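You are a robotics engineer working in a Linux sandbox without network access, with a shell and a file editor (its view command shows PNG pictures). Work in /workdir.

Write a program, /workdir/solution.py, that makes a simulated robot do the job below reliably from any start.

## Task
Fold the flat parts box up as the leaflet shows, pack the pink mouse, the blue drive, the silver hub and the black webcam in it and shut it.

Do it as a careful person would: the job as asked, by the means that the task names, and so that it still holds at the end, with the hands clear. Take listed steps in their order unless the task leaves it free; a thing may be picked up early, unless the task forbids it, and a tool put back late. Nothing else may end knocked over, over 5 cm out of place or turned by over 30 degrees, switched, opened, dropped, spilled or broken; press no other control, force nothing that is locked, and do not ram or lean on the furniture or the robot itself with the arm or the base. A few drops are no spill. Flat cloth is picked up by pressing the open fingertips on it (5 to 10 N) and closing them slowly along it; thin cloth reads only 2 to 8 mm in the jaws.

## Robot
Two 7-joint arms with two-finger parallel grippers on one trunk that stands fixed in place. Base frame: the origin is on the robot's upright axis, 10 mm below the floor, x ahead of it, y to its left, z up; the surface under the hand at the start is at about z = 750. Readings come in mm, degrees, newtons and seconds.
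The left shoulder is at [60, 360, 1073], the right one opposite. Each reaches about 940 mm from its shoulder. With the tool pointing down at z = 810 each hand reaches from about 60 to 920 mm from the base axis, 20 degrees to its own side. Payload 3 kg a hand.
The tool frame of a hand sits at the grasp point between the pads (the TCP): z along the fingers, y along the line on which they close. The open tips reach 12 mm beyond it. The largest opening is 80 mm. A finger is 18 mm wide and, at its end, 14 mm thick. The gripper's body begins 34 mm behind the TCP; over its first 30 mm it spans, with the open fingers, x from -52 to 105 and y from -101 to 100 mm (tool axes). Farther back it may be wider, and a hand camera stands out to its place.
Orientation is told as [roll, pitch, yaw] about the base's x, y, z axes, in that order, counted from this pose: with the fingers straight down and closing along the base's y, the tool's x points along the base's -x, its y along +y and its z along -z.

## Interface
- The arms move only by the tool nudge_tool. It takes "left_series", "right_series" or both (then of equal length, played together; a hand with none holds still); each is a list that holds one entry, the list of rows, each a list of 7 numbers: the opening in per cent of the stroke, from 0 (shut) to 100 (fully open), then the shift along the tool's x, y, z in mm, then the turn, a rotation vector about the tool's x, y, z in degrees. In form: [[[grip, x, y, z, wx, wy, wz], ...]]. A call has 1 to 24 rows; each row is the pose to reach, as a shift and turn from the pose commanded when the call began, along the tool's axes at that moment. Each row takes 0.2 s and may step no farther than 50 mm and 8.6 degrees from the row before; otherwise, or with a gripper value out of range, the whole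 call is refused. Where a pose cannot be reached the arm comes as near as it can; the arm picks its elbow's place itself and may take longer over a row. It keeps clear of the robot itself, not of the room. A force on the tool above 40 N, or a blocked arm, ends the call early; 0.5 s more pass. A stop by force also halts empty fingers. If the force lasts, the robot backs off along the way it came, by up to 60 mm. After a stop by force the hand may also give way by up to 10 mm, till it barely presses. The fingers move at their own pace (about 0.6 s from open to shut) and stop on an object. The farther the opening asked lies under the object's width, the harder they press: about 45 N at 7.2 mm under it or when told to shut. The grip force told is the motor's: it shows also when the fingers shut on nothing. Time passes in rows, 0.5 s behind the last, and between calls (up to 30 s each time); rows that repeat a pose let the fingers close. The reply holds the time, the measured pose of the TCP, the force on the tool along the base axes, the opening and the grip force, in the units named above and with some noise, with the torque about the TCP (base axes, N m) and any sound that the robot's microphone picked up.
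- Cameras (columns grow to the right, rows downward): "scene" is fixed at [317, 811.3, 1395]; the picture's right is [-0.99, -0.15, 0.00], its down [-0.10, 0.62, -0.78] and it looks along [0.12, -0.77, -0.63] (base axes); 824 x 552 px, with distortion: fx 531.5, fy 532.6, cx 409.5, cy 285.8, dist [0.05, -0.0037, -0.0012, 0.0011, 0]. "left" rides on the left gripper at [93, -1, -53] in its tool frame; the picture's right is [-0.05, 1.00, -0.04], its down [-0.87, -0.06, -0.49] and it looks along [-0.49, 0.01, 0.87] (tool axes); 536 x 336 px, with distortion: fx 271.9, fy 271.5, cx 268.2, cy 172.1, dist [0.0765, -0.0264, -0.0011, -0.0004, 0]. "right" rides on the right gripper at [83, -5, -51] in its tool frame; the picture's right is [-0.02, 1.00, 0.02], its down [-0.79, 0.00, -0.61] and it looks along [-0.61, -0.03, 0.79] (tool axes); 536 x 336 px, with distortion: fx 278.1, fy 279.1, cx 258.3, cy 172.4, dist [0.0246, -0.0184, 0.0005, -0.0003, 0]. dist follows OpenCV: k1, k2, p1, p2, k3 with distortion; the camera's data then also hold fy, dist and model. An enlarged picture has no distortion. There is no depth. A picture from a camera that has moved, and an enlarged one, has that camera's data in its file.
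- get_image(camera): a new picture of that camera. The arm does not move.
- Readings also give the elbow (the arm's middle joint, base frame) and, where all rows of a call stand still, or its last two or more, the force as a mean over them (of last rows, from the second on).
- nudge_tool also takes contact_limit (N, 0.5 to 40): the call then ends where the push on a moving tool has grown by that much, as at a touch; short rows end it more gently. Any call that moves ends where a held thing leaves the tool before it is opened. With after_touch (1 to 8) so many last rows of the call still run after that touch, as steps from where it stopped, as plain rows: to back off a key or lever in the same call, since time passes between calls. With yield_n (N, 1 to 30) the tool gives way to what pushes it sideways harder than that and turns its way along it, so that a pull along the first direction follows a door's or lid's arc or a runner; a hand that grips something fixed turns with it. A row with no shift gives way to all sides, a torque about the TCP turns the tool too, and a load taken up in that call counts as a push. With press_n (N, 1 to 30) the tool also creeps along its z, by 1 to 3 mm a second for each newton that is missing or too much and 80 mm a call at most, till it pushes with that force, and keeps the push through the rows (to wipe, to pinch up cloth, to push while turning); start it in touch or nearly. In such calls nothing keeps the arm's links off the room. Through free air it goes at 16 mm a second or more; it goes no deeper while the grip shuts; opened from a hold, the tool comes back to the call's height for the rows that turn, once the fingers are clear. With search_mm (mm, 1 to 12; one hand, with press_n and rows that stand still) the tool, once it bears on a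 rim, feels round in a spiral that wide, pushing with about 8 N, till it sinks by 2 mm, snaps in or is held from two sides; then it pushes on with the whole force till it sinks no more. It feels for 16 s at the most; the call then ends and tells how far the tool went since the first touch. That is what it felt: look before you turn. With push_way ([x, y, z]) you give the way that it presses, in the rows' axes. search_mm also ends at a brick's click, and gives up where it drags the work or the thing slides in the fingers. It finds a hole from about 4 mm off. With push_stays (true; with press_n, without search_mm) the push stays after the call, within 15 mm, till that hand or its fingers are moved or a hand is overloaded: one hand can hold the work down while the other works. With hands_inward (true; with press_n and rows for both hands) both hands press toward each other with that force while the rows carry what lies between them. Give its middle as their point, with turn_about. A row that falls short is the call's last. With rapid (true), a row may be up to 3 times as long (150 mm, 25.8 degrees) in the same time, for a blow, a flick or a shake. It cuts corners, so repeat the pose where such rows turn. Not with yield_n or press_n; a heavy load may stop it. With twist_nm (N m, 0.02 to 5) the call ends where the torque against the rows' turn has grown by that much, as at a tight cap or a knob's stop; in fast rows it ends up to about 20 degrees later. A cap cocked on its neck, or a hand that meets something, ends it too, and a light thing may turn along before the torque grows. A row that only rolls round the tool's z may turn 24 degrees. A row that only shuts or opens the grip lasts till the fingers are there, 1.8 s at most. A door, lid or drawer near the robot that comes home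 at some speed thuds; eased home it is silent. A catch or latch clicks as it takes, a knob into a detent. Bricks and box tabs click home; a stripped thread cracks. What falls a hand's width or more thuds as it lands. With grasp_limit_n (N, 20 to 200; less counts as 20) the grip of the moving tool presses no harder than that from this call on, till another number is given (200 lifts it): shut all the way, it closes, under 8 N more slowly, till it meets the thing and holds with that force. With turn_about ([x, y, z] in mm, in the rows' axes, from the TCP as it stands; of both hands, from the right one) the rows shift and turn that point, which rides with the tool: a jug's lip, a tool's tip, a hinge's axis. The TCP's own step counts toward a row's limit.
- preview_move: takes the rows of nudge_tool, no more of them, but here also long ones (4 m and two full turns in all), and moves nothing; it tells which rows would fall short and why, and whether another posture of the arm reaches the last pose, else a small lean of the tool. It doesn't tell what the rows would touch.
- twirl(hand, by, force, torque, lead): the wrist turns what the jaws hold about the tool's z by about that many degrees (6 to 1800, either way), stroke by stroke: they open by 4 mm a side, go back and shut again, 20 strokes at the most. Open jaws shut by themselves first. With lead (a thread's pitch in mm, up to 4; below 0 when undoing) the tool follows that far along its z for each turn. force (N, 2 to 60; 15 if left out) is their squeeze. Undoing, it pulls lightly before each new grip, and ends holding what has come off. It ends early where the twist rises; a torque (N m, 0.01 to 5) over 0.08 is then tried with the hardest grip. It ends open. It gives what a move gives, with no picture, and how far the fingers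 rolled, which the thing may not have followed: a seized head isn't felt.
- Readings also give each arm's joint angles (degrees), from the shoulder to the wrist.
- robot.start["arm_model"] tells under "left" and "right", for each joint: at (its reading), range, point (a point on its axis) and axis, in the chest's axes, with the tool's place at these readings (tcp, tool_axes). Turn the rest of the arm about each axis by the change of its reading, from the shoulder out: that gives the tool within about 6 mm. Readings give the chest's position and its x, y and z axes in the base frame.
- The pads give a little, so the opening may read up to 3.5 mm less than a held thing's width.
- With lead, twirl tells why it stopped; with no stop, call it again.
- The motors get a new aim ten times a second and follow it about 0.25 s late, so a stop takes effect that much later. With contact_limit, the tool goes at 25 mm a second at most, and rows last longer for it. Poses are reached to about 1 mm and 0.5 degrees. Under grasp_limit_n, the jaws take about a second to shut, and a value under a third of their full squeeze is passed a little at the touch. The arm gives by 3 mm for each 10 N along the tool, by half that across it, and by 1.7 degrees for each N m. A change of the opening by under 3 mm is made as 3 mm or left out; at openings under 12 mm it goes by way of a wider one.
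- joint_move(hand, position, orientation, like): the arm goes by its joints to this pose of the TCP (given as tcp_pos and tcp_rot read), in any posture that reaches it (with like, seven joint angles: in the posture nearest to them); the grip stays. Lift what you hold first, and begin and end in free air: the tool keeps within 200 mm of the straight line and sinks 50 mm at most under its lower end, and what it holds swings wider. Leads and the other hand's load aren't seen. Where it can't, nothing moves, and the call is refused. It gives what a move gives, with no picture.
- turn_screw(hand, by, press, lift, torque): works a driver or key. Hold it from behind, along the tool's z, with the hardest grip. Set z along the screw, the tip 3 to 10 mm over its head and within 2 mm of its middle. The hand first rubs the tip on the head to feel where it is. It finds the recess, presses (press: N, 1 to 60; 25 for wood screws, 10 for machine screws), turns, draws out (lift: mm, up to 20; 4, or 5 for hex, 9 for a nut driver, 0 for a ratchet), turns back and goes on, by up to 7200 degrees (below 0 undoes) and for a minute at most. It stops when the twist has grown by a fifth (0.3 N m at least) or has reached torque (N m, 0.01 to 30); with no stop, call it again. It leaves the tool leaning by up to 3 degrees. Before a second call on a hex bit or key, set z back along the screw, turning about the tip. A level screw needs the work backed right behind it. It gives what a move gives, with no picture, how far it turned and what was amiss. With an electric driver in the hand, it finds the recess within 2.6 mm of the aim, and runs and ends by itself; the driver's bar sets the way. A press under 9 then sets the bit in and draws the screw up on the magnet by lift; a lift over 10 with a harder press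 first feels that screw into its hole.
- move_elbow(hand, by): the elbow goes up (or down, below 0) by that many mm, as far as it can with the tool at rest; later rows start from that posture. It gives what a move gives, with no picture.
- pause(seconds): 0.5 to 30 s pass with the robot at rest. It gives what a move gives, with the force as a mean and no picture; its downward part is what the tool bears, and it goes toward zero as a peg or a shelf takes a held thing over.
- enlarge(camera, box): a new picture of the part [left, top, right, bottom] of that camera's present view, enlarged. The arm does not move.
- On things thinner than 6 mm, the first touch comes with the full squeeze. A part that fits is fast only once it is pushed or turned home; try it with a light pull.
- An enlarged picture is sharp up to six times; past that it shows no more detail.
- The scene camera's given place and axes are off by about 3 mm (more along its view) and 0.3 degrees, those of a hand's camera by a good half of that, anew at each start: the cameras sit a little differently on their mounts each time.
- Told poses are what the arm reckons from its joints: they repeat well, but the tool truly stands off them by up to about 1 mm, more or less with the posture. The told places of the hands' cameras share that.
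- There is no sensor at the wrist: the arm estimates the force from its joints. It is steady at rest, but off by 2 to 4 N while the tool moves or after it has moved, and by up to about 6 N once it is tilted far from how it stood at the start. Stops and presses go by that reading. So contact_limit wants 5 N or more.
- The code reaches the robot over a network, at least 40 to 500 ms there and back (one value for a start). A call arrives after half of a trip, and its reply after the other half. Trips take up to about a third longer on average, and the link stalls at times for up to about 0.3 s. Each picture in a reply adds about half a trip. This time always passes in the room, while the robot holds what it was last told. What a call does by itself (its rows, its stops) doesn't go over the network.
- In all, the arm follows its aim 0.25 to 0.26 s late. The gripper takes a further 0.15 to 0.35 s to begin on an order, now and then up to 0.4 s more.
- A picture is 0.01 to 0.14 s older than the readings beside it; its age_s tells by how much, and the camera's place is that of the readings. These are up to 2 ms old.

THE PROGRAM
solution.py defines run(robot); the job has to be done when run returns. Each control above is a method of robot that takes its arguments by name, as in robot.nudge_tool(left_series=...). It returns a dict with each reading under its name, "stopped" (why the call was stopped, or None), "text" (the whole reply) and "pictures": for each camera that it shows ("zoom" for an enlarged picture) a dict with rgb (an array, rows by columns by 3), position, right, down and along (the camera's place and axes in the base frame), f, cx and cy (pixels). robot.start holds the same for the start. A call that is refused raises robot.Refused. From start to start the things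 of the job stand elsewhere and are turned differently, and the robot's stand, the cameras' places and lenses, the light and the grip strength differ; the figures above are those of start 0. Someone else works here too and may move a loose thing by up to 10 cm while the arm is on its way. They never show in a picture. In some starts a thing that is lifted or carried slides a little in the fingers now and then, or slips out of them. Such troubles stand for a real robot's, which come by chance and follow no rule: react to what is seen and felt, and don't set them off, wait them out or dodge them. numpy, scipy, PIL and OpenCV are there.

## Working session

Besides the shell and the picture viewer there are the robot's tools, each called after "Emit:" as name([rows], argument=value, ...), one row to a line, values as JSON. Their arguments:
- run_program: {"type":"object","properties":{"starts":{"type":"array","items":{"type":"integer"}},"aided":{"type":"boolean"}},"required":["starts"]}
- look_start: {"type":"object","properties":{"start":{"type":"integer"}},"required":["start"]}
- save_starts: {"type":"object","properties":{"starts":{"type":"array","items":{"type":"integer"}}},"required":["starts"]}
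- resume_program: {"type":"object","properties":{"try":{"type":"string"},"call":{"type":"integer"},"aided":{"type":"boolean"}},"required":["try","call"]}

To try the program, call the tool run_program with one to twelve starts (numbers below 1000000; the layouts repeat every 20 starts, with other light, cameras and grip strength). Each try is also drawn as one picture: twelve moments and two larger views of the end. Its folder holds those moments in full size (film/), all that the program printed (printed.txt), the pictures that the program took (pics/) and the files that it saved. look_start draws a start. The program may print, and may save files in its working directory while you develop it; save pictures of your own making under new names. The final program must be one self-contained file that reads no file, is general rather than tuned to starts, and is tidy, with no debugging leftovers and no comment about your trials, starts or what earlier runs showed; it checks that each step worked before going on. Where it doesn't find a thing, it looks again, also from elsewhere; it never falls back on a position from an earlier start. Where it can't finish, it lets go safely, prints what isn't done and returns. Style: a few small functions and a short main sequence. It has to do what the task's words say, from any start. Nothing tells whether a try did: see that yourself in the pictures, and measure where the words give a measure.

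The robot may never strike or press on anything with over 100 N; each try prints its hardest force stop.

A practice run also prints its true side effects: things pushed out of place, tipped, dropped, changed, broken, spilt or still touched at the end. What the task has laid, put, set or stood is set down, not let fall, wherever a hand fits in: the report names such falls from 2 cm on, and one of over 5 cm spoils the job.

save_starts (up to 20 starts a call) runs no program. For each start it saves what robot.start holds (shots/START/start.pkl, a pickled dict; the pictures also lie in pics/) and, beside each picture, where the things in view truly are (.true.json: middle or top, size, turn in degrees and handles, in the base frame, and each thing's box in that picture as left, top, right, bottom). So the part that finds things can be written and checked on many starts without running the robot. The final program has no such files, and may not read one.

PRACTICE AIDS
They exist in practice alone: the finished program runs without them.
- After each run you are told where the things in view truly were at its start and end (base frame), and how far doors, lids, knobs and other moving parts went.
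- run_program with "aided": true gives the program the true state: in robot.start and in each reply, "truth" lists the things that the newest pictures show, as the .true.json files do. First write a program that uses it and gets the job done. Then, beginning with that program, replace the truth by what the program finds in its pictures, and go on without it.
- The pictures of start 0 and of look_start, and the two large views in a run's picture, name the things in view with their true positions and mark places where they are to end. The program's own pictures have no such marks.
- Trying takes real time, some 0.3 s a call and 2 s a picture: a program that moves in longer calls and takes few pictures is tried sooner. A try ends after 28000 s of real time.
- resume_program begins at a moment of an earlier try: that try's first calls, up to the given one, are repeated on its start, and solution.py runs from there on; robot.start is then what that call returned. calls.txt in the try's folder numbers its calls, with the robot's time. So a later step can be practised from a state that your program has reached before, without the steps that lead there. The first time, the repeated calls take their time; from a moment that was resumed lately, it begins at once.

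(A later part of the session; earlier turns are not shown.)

```bash
cd /workdir && ls && wc -l src/* dev/*.py && cat dev/mk.sh
```

```text
dev
pics
runs
shots
solution.py
src
start0
   87 src/10_geometry.py
   59 src/20_blank.py
  153 src/30_arm.py
  184 src/40_plan.py
   90 src/60_fold.py
   19 dev/arm.py
   11 dev/chk.py
   28 dev/geo.py
   48 dev/hooks.py
   10 dev/leaf.py
  126 dev/lib.py
   17 dev/maps.py
   17 dev/mont.py
   16 dev/off.py
   21 dev/ortho.py
   10 dev/sum.py
   32 dev/trial.py
  928 total
#!/bin/bash
cat /workdir/src/*.py /workdir/dev/hooks.py - > /workdir/solution.py
```

```bash
cd /workdir && cat src/10_geometry.py src/20_blank.py src/30_arm.py
```

```text
"""Fold the flat parts box, pack the four things in it and shut it.

Lengths are in mm and angles in degrees. The box frame has its origin on the table under the
middle of the box's floor, y toward the lid and z up.
"""
from collections import namedtuple
from itertools import product

import cv2
import numpy as np
from scipy import ndimage
from scipy.optimize import least_squares
from scipy.spatial.distance import cdist
from scipy.spatial.transform import Rotation


class Trouble(Exception):
    """A step did not work out."""


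# ---------------------------------------------------------------- geometry

def vec(*values):
    return np.array(values, float)


X, Y, UP = np.eye(3)
TOOL_DOWN = np.diag([-1.0, 1.0, -1.0])
Pose = namedtuple("Pose", "p R gap")


def turn(axis, angle):
    return Rotation.from_rotvec(np.multiply.outer(angle, axis), degrees=True).as_matrix()


def heading(angle):
    return vec(np.cos(np.radians(angle)), np.sin(np.radians(angle)), 0)


def azimuth(v):
    return np.degrees(np.arctan2(v[..., 1], v[..., 0]))


def norm(v):
    return np.linalg.norm(v, axis=-1)


def along(corners, spacing):
    """Points along the line through the corners."""
    corners = np.asarray(corners, float)
    return np.vstack([np.linspace(a, b, int(norm(b - a) / spacing) + 2)
                      for a, b in zip(corners, corners[1:])])


def box_distance(points, low, high):
    """Signed distance of points from an axis-aligned box."""
    out = np.maximum(np.subtract(low, points), np.subtract(points, high))
    return norm(np.maximum(out, 0)) + np.minimum(out.max(-1), 0)


class Frame:
    """A place on the table with a turn about the vertical."""

    def __init__(self, origin, yaw):
        self.origin, self.yaw, self.R = np.array(origin, float), yaw, turn(UP, yaw)

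    def to_base(self, points):
        return np.asarray(points, float) @ self.R.T + self.origin

    def to_local(self, points):
        return (np.asarray(points, float) - self.origin) @ self.R

    def tool(self, camera, lean=0, toward=0):
        """Tool axes: fingers down, camera toward one azimuth, wrist leaning toward another."""
        return self.R @ turn(heading(toward + 90), lean) @ turn(UP, camera - 180) @ TOOL_DOWN

    def pose(self, point, R, gap, side=None):
        """Pose with the middle of the fingertips at the point, or, with a side (an azimuth),
        the gripping edge of the fingertip on that side."""
        y = 0 if side is None else gap / 2 * np.sign(R[:, 1] @ self.R @ heading(side))
        return Pose(self.to_base(point) - R @ vec(0, y, TIP), R, gap)


def shifted(pose, by):
    return pose._replace(p=pose.p + by)


# ---------------------------------------------------------------- the blank

CARD = 3.0
Panel = namedtuple("Panel", "parent outward hinge outline")


def mirrored(half):
    return half + [(-x, y) for x, y in reversed(half)]


def cut_blank():
    """The panels as they lie flat: parent, azimuth away from it, place of the crease, outline."""
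    panels = {
        "floor": Panel(None, 0, 0, mirrored([(101.5, -81.5), (101.5, 81.5)])),
        "front wall": Panel("floor", -90, 81.5, mirrored([(102.5, -126.5), (102.5, -81.5)])),
        "wall top": Panel("front wall", -90, 126.5, mirrored([(98.5, -133.3), (98.5, -126.5)])),
        "inner wall": Panel("wall top", -90, 133.3, mirrored([(95.5, -175.3), (98.5, -133.3)])),
        "back wall": Panel("floor", 90, 81.5, mirrored([(101, 81.5), (101, 126.5)])),
        "lid": Panel("back wall", 90, 126.5, mirrored([(97.2, 126.5), (97.2, 279.3)])),
        "flap": Panel("lid", 90, 279.3, mirrored([(91.5, 279.3), (80, 315.5)])),
    }
    for side, sign, outward in (("right", 1, 0), ("left", -1, 180)):
        for name, parent, way, hinge, outline in (
            ("side", "floor", outward, 101.5,
             [(101.5, -78.3), (146.5, -78.3), (146.5, 78.3), (101.5, 78.3)]),
            ("back ear", f"{side} side", 90, 78.3,
             [(104, 78.3), (144.5, 78.3), (144.5, 110), (134.5, 130), (104, 130)]),
            ("front ear", f"{side} side", -90, 78.3,
             [(104, -136.5), (134, -136.5), (144, -116), (144, -78.3), (104, -78.3)]),
            ("wing", "lid", outward, 97.2,
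             [(97.2, 131.5), (106, 134), (118, 146), (133.2, 172), (133.2, 258), (97.2, 272)]),
        ):
            panels[f"{side} {name}"] = Panel(parent, way, hinge,
                                             [(sign * x, y) for x, y in outline][::sign])
    return panels


PANELS = cut_blank()


def folded(name, angles, points=None):
    """Where points of a panel (its outline if none are given) are at these crease angles."""
    points = np.array(PANELS[name].outline if points is None else points, float)
    if points.shape[1] == 2:
        points = np.column_stack([points, np.full(len(points), CARD / 2)])
    while (panel := PANELS[name]).parent:
        pivot = heading(panel.outward) * panel.hinge + UP * CARD / 2
        points = (points - pivot) @ turn(heading(panel.outward - 90), angles.get(name, 0)).T + pivot
        name = panel.parent
    return points


def standing_edges(*states):
    """Points on all card edges that are off the table in any of these states."""
    outlines = [folded(name, angles) for angles in states for name in PANELS]
    points = np.vstack([along([*corners, corners[0]], 10) for corners in outlines])
    return np.unique(points[points[:, 2] > 2 * CARD].round(), axis=0)


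# ---------------------------------------------------------------- the arms

TIP = 12.0
FINGER = 13.0
OPEN = 80.0
HAND_BOXES = [((-22, -101, -60), (22, 101, -34)), ((-32, -101, -140), (32, 101, -60)),
              ((-52, -40, -80), (-20, 40, -40)), ((20, -12, -95), (80, 12, -55))]


class Arm:
    """One arm: a model of its links, and the calls that move it."""

    def __init__(self, robot, name):
        self.robot, self.name, self.reply = robot, name, robot.start
        self.model = {key: np.array(value) for key, value in robot.start["arm_model"][name].items()}
        self.chest = vec(*robot.start["chest position"])
        self.shoulder = self.chest + self.model["point"][0]
        self.sign = self.model["axis"][0][2]
        self.aim = self.measured()
        self.camera = (robot.start["pictures"][name]["position"] - self.aim.p) @ self.aim.R

    def read(self, key):
        return np.array(self.reply[f"{self.name}_{key}"], float)

    def measured(self):
        R = Rotation.from_euler("xyz", self.read("tcp_rot"), degrees=True).as_matrix() @ TOOL_DOWN
        return Pose(self.read("tcp_pos"), R, float(self.read("finger_gap")))

    def joints(self):
        return self.read("joint angles")

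    def links(self, q):
        """Joint points, joint axes, tool place and tool axes for rows of joint angles."""
        R, shift, points, axes = np.tile(np.eye(3), (len(q), 1, 1)), self.chest, [], []
        model = self.model
        for axis, point, angle in zip(model["axis"], model["point"], (q - model["at"]).T):
            points.append(R @ point + shift)
            axes.append(R @ axis)
            R = R @ turn(axis, angle)
            shift = points[-1] - R @ point
        return np.array(points), np.array(axes), R @ model["tcp"] + shift, R @ model["tool_axes"].T

    def solve(self, poses, swivel=0.0):
        """Joint angles for the poses, and the degrees to spare before a joint's limit."""
        p, R = np.array([pose.p for pose in poses]), np.array([pose.R for pose in poses])
        q = np.tile(vec(0, 15, 0, 120, 0, 50, 0), (len(p), 1))
        bearing = azimuth(p - 200 * R[:, :, 2] - self.shoulder)
        q[:, 0], q[:, 2] = self.sign * bearing - 0.8 * swivel, swivel
        q[:, 6] = self.sign * (bearing - azimuth(R[:, :, 0]) + 180)
        liked = q.copy()
        for pull in [0.6] * 9 + [0] * 3:
            points, axes, at, now = self.links(q)
            error = np.hstack([(p - at) / 300, np.cross(now, R, axis=1).sum(2) / 2])[..., None]
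            J = np.dstack([np.cross(axes, at - points) / 300, axes]).transpose(1, 2, 0)
            Jt = J.transpose(0, 2, 1)
            step = np.radians((liked - q) * (0, 0, pull, 0, pull, 0, 0))[..., None]
            step = (step + Jt @ np.linalg.solve(J @ Jt + 1e-4 * np.eye(6), error - J @ step))[..., 0]
            q += np.degrees(step / np.maximum(1, 2 * np.abs(step).max(1, keepdims=True)))
        q[:, 6] = (q[:, 6] + 225) % 360 - 225
        low, high = self.model["range"].T
        low = np.maximum(low, (-180, -180, -180, 35, -180, 3, -360))  # elbow and wrist stay bent
        spare = np.minimum(q - low, high - q).min(1)
        return q, np.where(norm(error[..., 0]) < 0.003, spare, -90)

    def balls(self, q):
        """The arm as balls (centres, radii): first its foot, last its hand."""
        (_, shoulder, _, elbow, wrist, _, flange), axes, p, R = self.links(np.atleast_2d(q))
        x, y, z = R.transpose(2, 0, 1)
        upper, fore = self.sign * axes[2], self.sign * axes[4]
        balls = [(shoulder - UP * d, r) for d, r in ((290, 90), (200, 68), (120, 64))]
        balls += [(shoulder + axes[1] * d, 62) for d in (-60, 60)]
        balls += [(shoulder + upper * d, 60) for d in (130, 235)]
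        balls += [(elbow + axes[3] * d, 58) for d in (-55, 55)]
        balls += [(wrist - fore * d + axes[5] * s, r) for d, s, r in (
            (295, 0, 58), (220, 0, 58), (175, 45, 45), (130, 72, 35), (90, 82, 35), (50, 88, 36),
            (0, 82, 50), (0, 35, 50), (0, -5, 50))]
        balls += [(flange - z * d, 48) for d in (145, 107, 71, 35)]
        balls += [(p - z * d + y * s, r) for d, r in ((120, 30), (88, 34), (58, 27))
                  for s in (-77, -38, 0, 38, 77)]
        balls += [(p - z * 62 - x * 28 + y * s, 27) for s in (-25, 25)]
        balls += [(p + R @ (self.camera - (3, 0, 8)), 26)]
        return np.stack([ball[0] for ball in balls], 1), vec(*[ball[1] for ball in balls])

    def hand_clearance(self, poses, points, fingers=True):
        """For each pose, the least distance between the hand and the points."""
        if not len(points):
            return np.full(len(poses), np.inf)
        boxes = HAND_BOXES + [(self.camera - (22, 18, 26), self.camera + (15, 18, 10))]
        gaps = []
        for pose in poses:
            local = (points - pose.p) @ pose.R
            parts = [box_distance(local, *box) for box in boxes]
            if fingers:
                local[:, 1] = np.abs(local[:, 1]) - pose.gap / 2
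                parts += [box_distance(local, (-9, 0, -7), (9, 13, TIP)),
                          box_distance(local, (-10, 4, -16), (10, 20, -7)),
                          box_distance(local, (-11, 8, -34), (11, 26, -16))]
            gaps.append(np.min(parts))
        return np.array(gaps)

    def jump(self, pose, q):
        """Go to the pose by the joints."""
        angles = Rotation.from_matrix(pose.R @ TOOL_DOWN).as_euler("xyz", degrees=True)
        try:
            self.reply = self.robot.joint_move(hand=self.name, position=pose.p.tolist(),
                                               orientation=angles.tolist(), like=q.tolist())
        except self.robot.Refused as refusal:
            raise Trouble(f"the {self.name} arm finds no way: {refusal}") from None
        self.aim = pose._replace(gap=self.aim.gap)
        self.check()

    def move(self, *poses, step=30, settle=0, **options):
        """Go through the poses in straight lines, at most step mm a row."""
        path = [self.aim]
        for pose in poses:
            last = path[-1]
            swing = Rotation.from_matrix(last.R.T @ pose.R).as_rotvec(degrees=True)
            count = int(max(norm(pose.p - last.p) / step, norm(swing) / 6)) + 1
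            path += [Pose(last.p + (pose.p - last.p) * t, last.R @ turn(swing, t), pose.gap)
                     for t in np.arange(1, count + 1) / count]
        path = path[1:] + path[-1:] * settle
        for first in range(0, len(path), 24):
            part, (p, R, _) = path[first:first + 24], self.aim
            rows = [[np.clip(100 * pose.gap / OPEN, 0, 100), *(pose.p - p) @ R,
                     *Rotation.from_matrix(R.T @ pose.R).as_rotvec(degrees=True)] for pose in part]
            self.reply = self.robot.nudge_tool(**{f"{self.name}_series": [np.array(rows).tolist()]},
                                               **options)
            self.aim = part[-1]
            self.check()

    def check(self):
        problem = self.reply["stopped"] or "out of reach" in self.reply["text"] and "out of reach"
        if problem:
            self.sync()
            raise Trouble(f"the {self.name} arm: {problem}")

    def sync(self):
        """Take the measured pose as the commanded one; right only in free air."""
        self.aim = self.measured()._replace(gap=self.aim.gap)

    def grip(self, gap, **options):
        self.move(self.aim._replace(gap=gap), settle=1, **options)

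    def press(self, way, force, *poses, **options):
        """Push that way (base axes) with that force while going through the poses."""
        self.move(*poses, press_n=force, push_way=(way @ self.aim.R).tolist(), **options)

    def back_off(self, *shifts, step=20):
        """Leave a contact by these shifts, one after the other."""
        self.move(*[shifted(self.aim, by) for by in np.cumsum(shifts, 0)], step=step)
        self.sync()
```

```bash
cd /workdir && cat src/40_plan.py src/60_fold.py dev/hooks.py dev/trial.py dev/off.py
```

```text
# ---------------------------------------------------------------- keeping clear

LEAFLET_HALF, LEAFLET_HEIGHT, LEAFLET_SLOPE = 210.0, 265.0, 54.0
ARM_MARGIN, LEAFLET_MARGIN, AMPLE = 22.0, 8.0, 20.0
HOVER = 85.0


class Cell:
    """The two arms and what is known about the table."""

    def __init__(self, robot):
        self.robot = robot
        self.arms = self.left, self.right = Arm(robot, "left"), Arm(robot, "right")
        self.box = None      # Frame
        self.angles = {}     # crease angles by panel
        self.leaflet = None  # Frame at the middle of its lower edge, x pointing into it
        self.things = {}     # loose things by name

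    def other(self, arm):
        return self.right if arm is self.left else self.left

    def obstacles(self, *states, but=None):
        """Points on the loose things and on the card, as it is and in the given states."""
        card = standing_edges(self.angles, *[{**self.angles, **state} for state in states])
        things = [thing.points() for name, thing in self.things.items() if name != but]
        return np.vstack([self.box.to_base(card), *things])


def leaflet_distance(cell, points):
    x, y, z = np.moveaxis(cell.leaflet.to_local(points), -1, 0)
    cos, sin, _ = heading(LEAFLET_SLOPE)
    face = np.maximum.reduce([z * cos - x * sin, z - LEAFLET_HEIGHT, -x])
    beside = np.abs(y) - LEAFLET_HALF
    return np.where(beside > 0, np.hypot(np.maximum(face, 0), beside), face)


def room(cell, arm, q, others=None):
    """For rows of joint angles, the mm to spare from the leaflet, the table, the arm's own
    foot and the other arm in the given postures."""
    centres, radii = arm.balls(q)
    spare = [leaflet_distance(cell, centres) - radii - LEAFLET_MARGIN,
             2 * (centres[:, 3:, 2] - radii[3:] - cell.box.origin[2])]
    spare += [norm(centres[:, 15:] - centres[:, [k]]) - radii[15:] - radii[k] - 10 for k in range(5)]
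    if others is not None:
        theirs, their_radii = cell.other(arm).balls(others)
        for posture in theirs:
            apart = (cdist(centres.reshape(-1, 3), posture) - their_radii).min(1)
            spare.append(apart.reshape(len(centres), -1) - radii - ARM_MARGIN)
    return np.min([part.min(1) for part in spare], 0)


def ease(cell, arm, poses, others=None, swivel=0.0):
    """Joint angles for the poses, and how well each is reached: below 0 it is not."""
    q, spare = arm.solve(poses, swivel)
    return q, np.minimum(room(cell, arm, q, others), 3 * (spare - 2))


def travel(cell, arm, pose, q=None):
    """Take the hand through free air to the pose, by a detour if the direct way is tight."""
    start, end = arm.joints(), arm.solve([pose])[0][0] if q is None else q
    floor = min(arm.aim.p[2], pose.p[2]) - 12

    def clearance(a, b):
        t = np.linspace(0, 1, 13)[:, None, None]
        path = (a * (1 - t) + b * t).reshape(-1, 7)
        spare = np.minimum(room(cell, arm, path, cell.other(arm).joints()),
                           2 * (arm.links(path)[2][:, 2] - floor))
        return spare.reshape(13, -1)

    direct = clearance(start, end)
    enough = min(direct[0, 0], direct[-1, 0], AMPLE) - 3
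    if direct.min() < enough:
        middle = Rotation.from_matrix(arm.links(np.linspace(start, end, 5))[3]).as_matrix()
        detours = [Pose(p + vec(dx, -arm.sign * dy, dz), R, pose.gap)
                   for p, R in product((arm.aim.p, pose.p), middle)
                   for dx, dy, dz in product((-80, 0, 80), (0, 70, 160), (20, 110))]
        via, spare = arm.solve(detours)
        spare = np.minimum.reduce([clearance(start, via).min(0), clearance(via, end).min(0), 3 * spare])
        best = np.argmax(np.minimum(spare, enough) - (norm(via - start) + norm(via - end)) / 200)
        if max(spare[best], direct.min()) < min(enough, -8):
            raise Trouble(f"the {arm.name} arm has no clear way")
        if spare[best] > direct.min():
            arm.jump(detours[best], via[best])
    arm.jump(pose, end)
    if pose.gap != arm.aim.gap:
        arm.grip(pose.gap)


def rise(cell, arm, height=HOVER):
    """Lift the fingertips straight up to that height over the table."""
    missing = cell.box.origin[2] + height + TIP - arm.measured().p[2]
    if missing > 3:
        arm.back_off(UP * (missing + 8))


def parking(cell, arm):
    place = Frame((*arm.shoulder[:2], cell.box.origin[2]), -arm.sign * 12)
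    return place.pose((420, 0, 240), place.tool(180), arm.aim.gap)


def stand_by(cell, arm):
    """Take the arm to its own side, out of the other one's way."""
    if norm(parking(cell, arm).p - arm.aim.p) > 20:
        rise(cell, arm)
        travel(cell, arm, parking(cell, arm))


def choose(cell, ways, obstacles=()):
    """Of the ways (arm, poses, cost) for one hand alone, the index of the best."""
    scores = []
    for arm, poses, cost in ways:
        other = cell.other(arm)
        path = [hovering(cell, poses[0]), *poses, hovering(cell, poses[-1])]
        q, spare = ease(cell, arm, path, other.solve([parking(cell, other)])[0])
        free = 5 * (arm.hand_clearance(poses, obstacles).min() - 1.5)
        spare = min(spare.min(), free, AMPLE, 90 - np.ptp(q[:, 6]))
        scores.append(spare - cost if spare > -8 else -np.inf)
    if max(scores) == -np.inf:
        raise Trouble("no hand finds room")
    return int(np.argmax(scores))


def hovering(cell, pose):
    return shifted(pose, UP * max(0, cell.box.origin[2] + HOVER + TIP - pose.p[2]))


def plan_hold(cell, ways, spots, sweep):
    """Choose one of the ways (arm, poses, cost) to do a fold, and a pose in which the other hand
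    presses the card down at one of the spots meanwhile: (way's index, pose, joints, mm to spare)."""
    box, obstacles, best, holds = cell.box, cell.obstacles(*sweep), (-np.inf,), {}
    for index, (arm, poses, cost) in enumerate(ways):
        poses = [hovering(cell, poses[0]), *poses, hovering(cell, poses[-1])]
        path, spare = ease(cell, arm, poses)
        spare = min(spare.min(), AMPLE, 90 - np.ptp(path[:, 6]))
        if spare - cost <= max(best[0], -AMPLE - cost):
            continue
        holder = cell.other(arm)
        if holder not in holds:
            holds[holder] = hold_poses(cell, holder, spots, obstacles)
        options, q, their_spare, their_cost = holds[holder]
        if not options:
            continue
        both = np.minimum.reduce([their_spare, room(cell, holder, q, path), np.full(len(q), spare)])
        lever = norm(np.array([option.p for option in options]) - poses[1].p) / 40
        score = both - cost - their_cost - lever
        k = np.argmax(score)
        if score[k] > best[0]:
            best = (score[k], index, options[k], q[k], both[k])
    if len(best) == 1 or best[-1] < -8:
        raise Trouble("the hands find no room for a fold")
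    return best[1:]


def hold_poses(cell, arm, spots, obstacles):
    """The poses in which the open hand can press on the spots, with joints, room and cost."""
    box = cell.box
    grid = list(product(spots, range(0, 360, 15), (-40, -25, -12, 0, 12, 22)))
    poses = [box.pose((*spot, CARD + abs(lean) / 9), box.tool(camera, lean, camera), OPEN)
             for spot, camera, lean in grid]
    free = 5 * (arm.hand_clearance(poses, obstacles) - 1.5)
    keep = np.repeat(np.flatnonzero(free > 0), 2)
    swivel = np.resize((0.0, -50.0), len(keep))
    q, spare = ease(cell, arm, [poses[k] for k in keep], swivel=swivel)
    cost = np.abs([grid[k][2] for k in keep]) / 12 + np.abs(swivel) / 20
    good = spare > -8
    return ([poses[k] for k in keep[good]], q[good], np.minimum(spare, free[keep])[good], cost[good])


def hold_down(cell, ways, spots, sweep):
    """Press the card down with one hand and bring the other over the start of the best of the
    ways; returns that way's index."""
    index, pose, q, _ = plan_hold(cell, ways, spots, sweep)
    arm, poses, _ = ways[index]
    holder = cell.other(arm)
    stand_by(cell, arm)
    above = hovering(cell, pose)
    travel(cell, holder, above, holder.solve([above], q[2])[0][0])
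    holder.move(shifted(pose, UP * 5), step=20)
    holder.move(shifted(pose, UP * -2), step=3)
    holder.press(-UP, 20, settle=9, push_stays=True)
    travel(cell, arm, hovering(cell, poses[0]))
    return index


# ---------------------------------------------------------------- folding

FLOOR_SPOTS = list(product((-40, -15, 15, 40), (-36, 0, 36)))
LID_SPOTS = list(product((-35, 0, 35), (145, 175, 205, 235, 260)))
FLAT_SPOTS = list(product((-40, 0, 40), (-150, -105, -50, 0, 55, 105, 160)))


ROLL, LEVEL, ANCHOR_FORCE = 27.0, -2.0, 28.0


class Crease:
    """Poses of a hand that folds a flat panel: one fingertip stands on the card inside the
    crease and the hand rolls about it, while the other finger takes the panel along."""

    def __init__(self, box, name, width, station, flip):
        panel = PANELS[name]
        self.box, self.width, self.outward, self.flip = box, width, panel.outward, flip
        self.inset = min(FINGER + OPEN - width - 4, 48)
        self.wide = self.inset - FINGER + width + 4
        self.out = heading(panel.outward)
        self.anchor = self.out * (panel.hinge - self.inset) + np.abs(self.out[[1, 0, 2]]) * station

    def pose(self, roll, gap, height=1):
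        cos, sin, _ = heading(roll) * (FINGER + gap / 2)
        R = self.box.tool(self.outward + self.flip, -roll, self.outward)
        return self.box.pose(self.anchor + self.out * cos + UP * (height + sin), R, gap)

    def lifting(self, roll, edge_height):
        """Pinching the panel's edge, which lies that high on the pad."""
        cos, sin, _ = heading(roll) * self.inset
        reach = np.sqrt(max(self.width ** 2 - (sin + edge_height) ** 2, 200))
        return self.pose(roll, cos + reach - FINGER - 7)

    def bending_gap(self, angle):
        """The opening at which the rolled hand has bent the panel over to that angle."""
        roll = ROLL + LEVEL
        offset = self.inset * heading(angle)[1] + CARD / 2 * (1 + heading(angle)[0])
        return offset / heading(angle - roll)[1] - FINGER


def anchored(arm, poses, squeeze=20):
    arm.press(-UP, ANCHOR_FORCE, *poses, push_stays=True, grasp_limit_n=squeeze)


def lift_edge(arm, crease, edge_height):
    """Pinch the panel's edge, roll it up and let it spring back part of the way."""
    rolls = [LEVEL] * 4 + list(np.linspace(0, ROLL, 12)) + [ROLL]
    anchored(arm, [crease.pose(LEVEL, crease.wide)] * 4
             + [crease.lifting(roll, edge_height) for roll in rolls])
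    log('lifted', arm)


def slide_finger(arm, crease, gap, squeeze):
    gaps = np.linspace(arm.aim.gap, gap, int(abs(arm.aim.gap - gap) / 4) + 1)
    anchored(arm, [crease.pose(ROLL, g) for g in (*gaps[1:], gap, gap)], squeeze)
    log('slid', arm)


def fold_panel(cell, arm, crease, angle):
    """Take a flat panel off the table and bend it over to that angle."""
    travel(cell, arm, hovering(cell, crease.pose(LEVEL, crease.wide)))
    arm.move(crease.pose(LEVEL, crease.wide, 9), step=20)
    arm.move(crease.pose(LEVEL, crease.wide), step=3)
    lift_edge(arm, crease, 0)
    slide_finger(arm, crease, crease.wide, 20)
    lift_edge(arm, crease, crease.width / 3)
    slide_finger(arm, crease, crease.bending_gap(angle), 35)
    slide_finger(arm, crease, crease.wide - 10, 35)
    arm.back_off(UP * 15, step=5)
    rise(cell, arm)
    log(' off', arm)


def fold_ear(cell, name):
    """Sweep the shut fingers round the end of a standing side to bend its ear well inward."""
    sign = vec(1 if "right" in name else -1, 1 if "back" in name else -1, 1)
    track = sign * [(140, 113, 22), (90, 115, 22), (72, 95, 22), (76, 60, 22),
                    (66, 90, 22), (66, 112, 40)]
    ways = [(arm, [cell.box.pose(point, cell.box.tool(camera), 0) for point in track], 0)
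            for arm, camera in product(cell.arms, range(0, 360, 90))]
    arm, poses, _ = ways[hold_down(cell, ways, FLAT_SPOTS, [{name: a} for a in (60, 90, 120, 150)])]
    arm.move(poses[0], step=20)
    arm.move(*poses[1:4], step=8)
    log('ear', arm)
    arm.move(*poses[4:], step=20)
    stand_by(cell, arm)
    log(' off', arm)
    rise(cell, cell.other(arm))



# ======== DEV HOOKS
import time
np.set_printoptions(precision=1, suppress=True, linewidth=200)
POSES = [[423.97, 130.31, 751.02, -8.95], [618.24, 71.6, 736.02, 11.14], [616.38, 100.02, 738.02, 20.69], [506.12, 78.28, 739.98, 25.6], [687.78, 200.65, 740.02, -8.08], [512.08, 244.99, 739.02, -12.55], [587.06, 217.77, 747.02, -11.31], [434.83, 171.62, 732.98, 5.88], [522.71, 68.17, 739.98, -1.97], [434.19, 261.43, 732.98, 20.97], [521.03, 247.81, 749.02, 30.6], [572.91, 190.04, 733.02, 10.08], [390.74, 218.93, 739.98, 2.77], [525.82, 209.43, 735.98, -0.24], [458.38, 160.1, 744.98, -7.91], [582.83, 199.81, 747.98, 55.73], [560.26, 221.81, 745.98, 35.67], [518.16, 16.38, 740.02, -22.67], [488.86, 289.36, 748.98, 3.17], [488.97, 233.15, 746.02, -5.04]]
MODEL = {'left': {'at': [11.08, 16.79, 4.71, 109.25, -1.67, 54.0, 16.64], 'range': [[-164.0, 164.0], [-99.0, 99.0], [-164.0, 164.0], [6.0, 174.0], [-164.0, 164.0], [-33.0, 179.0], [-209.0, 119.0]], 'point': [[60.0, 360.0, 0.0], [60.0, 360.0, 0.0], [149.6, 342.4, 302.5], [225.5, 320.7, 278.8], [570.5, 220.5, 119.9], [570.5, 220.5, 119.9], [654.8, 195.3, 12.9]], 'axis': [[0.0, 0.0, -1.0], [0.1922, 0.9813, 0.0], [-0.2836, 0.0555, -0.9573], [0.2688, 0.9629, -0.0237], [-0.7755, 0.231, 0.5875], [0.2854, 0.9584, -0.0001], [-0.0002, 0.0002, 1.0]], 'slides': [False, False, False, False, False, False, False], 'tcp': [654.9, 195.3, -87.1], 'tool_axes': [[-1.0, -0.001, -0.0002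], [-0.001, 1.0, -0.0002], [0.0002, -0.0002, -1.0]]}, 'right': {'at': [4.9, -21.08, 5.04, 151.6, 2.4, 49.42, 8.04], 'range': [[-164.0, 164.0], [-99.0, 99.0], [-164.0, 164.0], [6.0, 174.0], [-164.0, 164.0], [-33.0, 179.0], [-209.0, 119.0]], 'point': [[60.0, -360.0, 0.0], [60.0, -360.0, 0.0], [-53.2, -369.7, 294.9], [22.5, -355.9, 324.4], [363.9, -304.2, 137.3], [363.9, -304.2, 137.3], [451.1, -291.8, 30.3]], 'axis': [[0.0, 0.0, 1.0], [-0.0854, 0.9963, 0.0], [-0.3583, -0.0307, 0.9331], [-0.1668, 0.9855, -0.0316], [0.7521, 0.1064, -0.6504], [-0.1399, 0.9902, 0.0002], [0.0, 0.0002, -1.0]], 'slides': [False, False, False, False, False, False, False], 'tcp': [451.1, -291.8, -69.7], 'tool_axes': [[-1.0, -0.0001, 0.0], [-0.0001, 1.0, 0.0002], [0.0, 0.0002, -1.0]]}}
DEV = {'T': {}, 'fresh': set(), 'n': 0}
class Spy:
    def __init__(s, robot):
        s.r = robot; s.Refused = robot.Refused; s.start = dict(robot.start); s.note(robot.start)
        if 'arm_model' not in s.start or 'left' not in s.start['pictures']:
            s.start = s.pause(seconds=0.5); s.start['arm_model'] = MODEL
            s.start['pictures'] = {c: s.get_image(camera=c)['pictures'][c] for c in ('left', 'right', 'scene')}
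    def note(s, r):
        if r.get('truth'): DEV['fresh'] = set()
        for t in r.get('truth') or []:
            n = t['name'].replace('flat parts box ', '').replace('lid wing', 'wing').replace('lid flap', 'flap'); DEV['T'][n] = t; DEV['fresh'].add(n)
        for l in r['text'].split('\n'):
            if l.startswith(('sound', 'stopped in')) and not DEV.get('quiet') or 'out of reach' in l: print('   #%d' % DEV['n'], l.replace('the force on the tool passed its limit at ', '').split('(the readings')[0][:150])
        return r
    def __getattr__(s, k):
        def call(**kw):
            DEV['n'] += 1
            return s.note(getattr(s.r, k)(**kw))
        return call
def state(all=False):
    T = DEV['T']; b = T.get('flat parts box')
    if not b: return ''
    return f"box {b['centre'][0]:.0f},{b['centre'][1]:.0f},{b['yaw']:.0f}" + (f" TILT{b['tilt']} " if b['tilt'] else ' ') + ' '.join(''.join(w[0] for w in n.split()) + f"={t['now']:.0f}" for n, t in sorted(T.items()) if 'now' in t and (all or abs(t['now'] - DEV.setdefault('shown', {}).get(n, 0)) > 1.5) and not DEV.setdefault('shown', {}).update({n: t['now']}))
def log(tag, arm):
    B = DEV['cell'].box; m = arm.measured()
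    print('#%d' % DEV['n'], tag, arm.name[0], B.to_local(m.p + m.R[:, 2] * TIP).round(), 'ln%.0f' % np.degrees(np.arccos(-m.R[2, 2])), 'F', (arm.read('contact_force') @ B.R).round(), 'g%.0f/%.0f:%.0fN' % (m.gap, arm.aim.gap, arm.read('grip_force')), state())
def true_box():
    b = DEV['T']['flat parts box']
    for x, y, z, a in POSES:
        if abs(x - b['centre'][0]) < .8 and abs(y - b['centre'][1]) < .8 and abs(a - b['yaw']) < .7: return Frame((x, y, z - 1.5), a)
    return Frame((*b['centre'][:2], b['foot_top_z'][0]), b['yaw'])
def true_look(cell):
    cell.box = true_box(); cell.angles.update({n: t['now'] for n, t in DEV['T'].items() if 'now' in t})
    l = DEV['T'].get('box leaflet')
    if l: cell.leaflet = Frame(vec(*l['centre'][:2], l['foot_top_z'][0]) - 96.5 * heading(l['yaw'] + 90), l['yaw'] + 90)
_plan_hold = plan_hold
def plan_hold(cell, ways, spots, sweep):
    t = time.time(); r = _plan_hold(cell, ways, spots, sweep); w = ways[r[0]]; B = cell.box
    print('plan', w[0].name[0], B.to_local(w[1][0].p).round(), 'cam%.0f' % azimuth(w[1][0].R[:, 0] @ B.R), '| hold', B.to_local(r[1].p).round(), 'cam%.0f' % azimuth(r[1].R[:, 0] @ B.R), 'lean%.0f' % np.degrees(np.arcsin(-r[1].R[2, 0])), 'sw%.0f' % r[2][2], 'spare %.0f' % r[3], '%.1fs' % (time.time() - t))
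    return r
def begin(robot):
    cell = DEV['cell'] = Cell(Spy(robot)); return cell
def trial(cell, arm, tag, pt, out, cam, lv=-2, F=29, n=4, roll=6):
    res = ''
    for rep in range(n):
      box = cell.box; o = heading(out)
      c = Crease(box, 'left side', 45, 0, cam - out); c.outward = out; c.out = o; c.anchor = vec(*pt, 0) - o * 89; P = c.pose
      if rep == 0:
          stand_by(cell, cell.other(arm))
          try: travel(cell, arm, hovering(cell, P(lv, c.wide)))
          except Trouble as e: print(tag, e); return
      arm.move(P(lv, c.wide, 9), step=25); arm.move(P(lv, c.wide), step=3)
      def go(*keys, f=F):
          arm.press(-UP, f, *[P(r, g)._replace(gap=t) for r, g, t in keys], push_stays=True, grasp_limit_n=20)
      W = 80; stage = 'a'
      try:
          go(*[(lv, W, W)] * 4)
          go((lv, W, W - 3.1), (lv, W - 3, W - 3.1), (lv, W - 4, W - 6.2), (lv, W - 5, W - 6.2)); stage = 'b'
          go((0, 75, W - 12.4), (2, 75, W - 12.4)); stage = 'c'
          go((4, 75, W - 12.4), (roll, 75, W - 12.4)); stage = 'd'
          res += ' ok(g%.0f,%.0fN)' % (arm.measured().gap, arm.read('grip_force'))
          go((roll, W - 5, W - 4), (roll, W - 3, W), (roll, W, W), (roll, W, W), f=12)
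      except Trouble as e:
          res += ' STOP' + stage
      for _ in range(3):
        try: arm.move(shifted(arm.aim, UP * 10)._replace(gap=80), step=5); arm.back_off(UP * 12); break
        except Trouble: pass
      true_look(cell)
      d = HOME[0] - cell.box.origin; d[2] = 0
      if norm(d) > 14:
          p = cell.box.pose((0, 0, 20), cell.box.tool(cam), 80)
          arm.move(p); arm.move(shifted(p, UP * -21), shifted(p, UP * -21 + d), step=4); arm.back_off(UP * 22); true_look(cell)
    rise(cell, arm); print(arm.name[0], tag, res)
HOME = []
import pickle, json, glob, sys, time
src = ''.join(open(f).read() for f in sorted(glob.glob('/workdir/src/*.py'))) + open('/workdir/dev/hooks.py').read()
open('/tmp/all.py','w').write(src)
exec(compile(src, '/tmp/all.py', 'exec'))
class Fake:
    class Refused(Exception): pass
    def __init__(s, n):
        s.start = pickle.load(open(f'/workdir/shots/{n}/start.pkl', 'rb'))
        T = {}
        for c in ('left', 'right', 'scene'):
            t = json.load(open(f'/workdir/shots/{n}/pics/000_{c}.true.json'))
            for x in t['things']: T[x['name']] = x
        s.start['truth'] = list(T.values())
def load(n):
    DEV['T'].clear()
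    cell = begin(Fake(n)); true_look(cell); return cell
```

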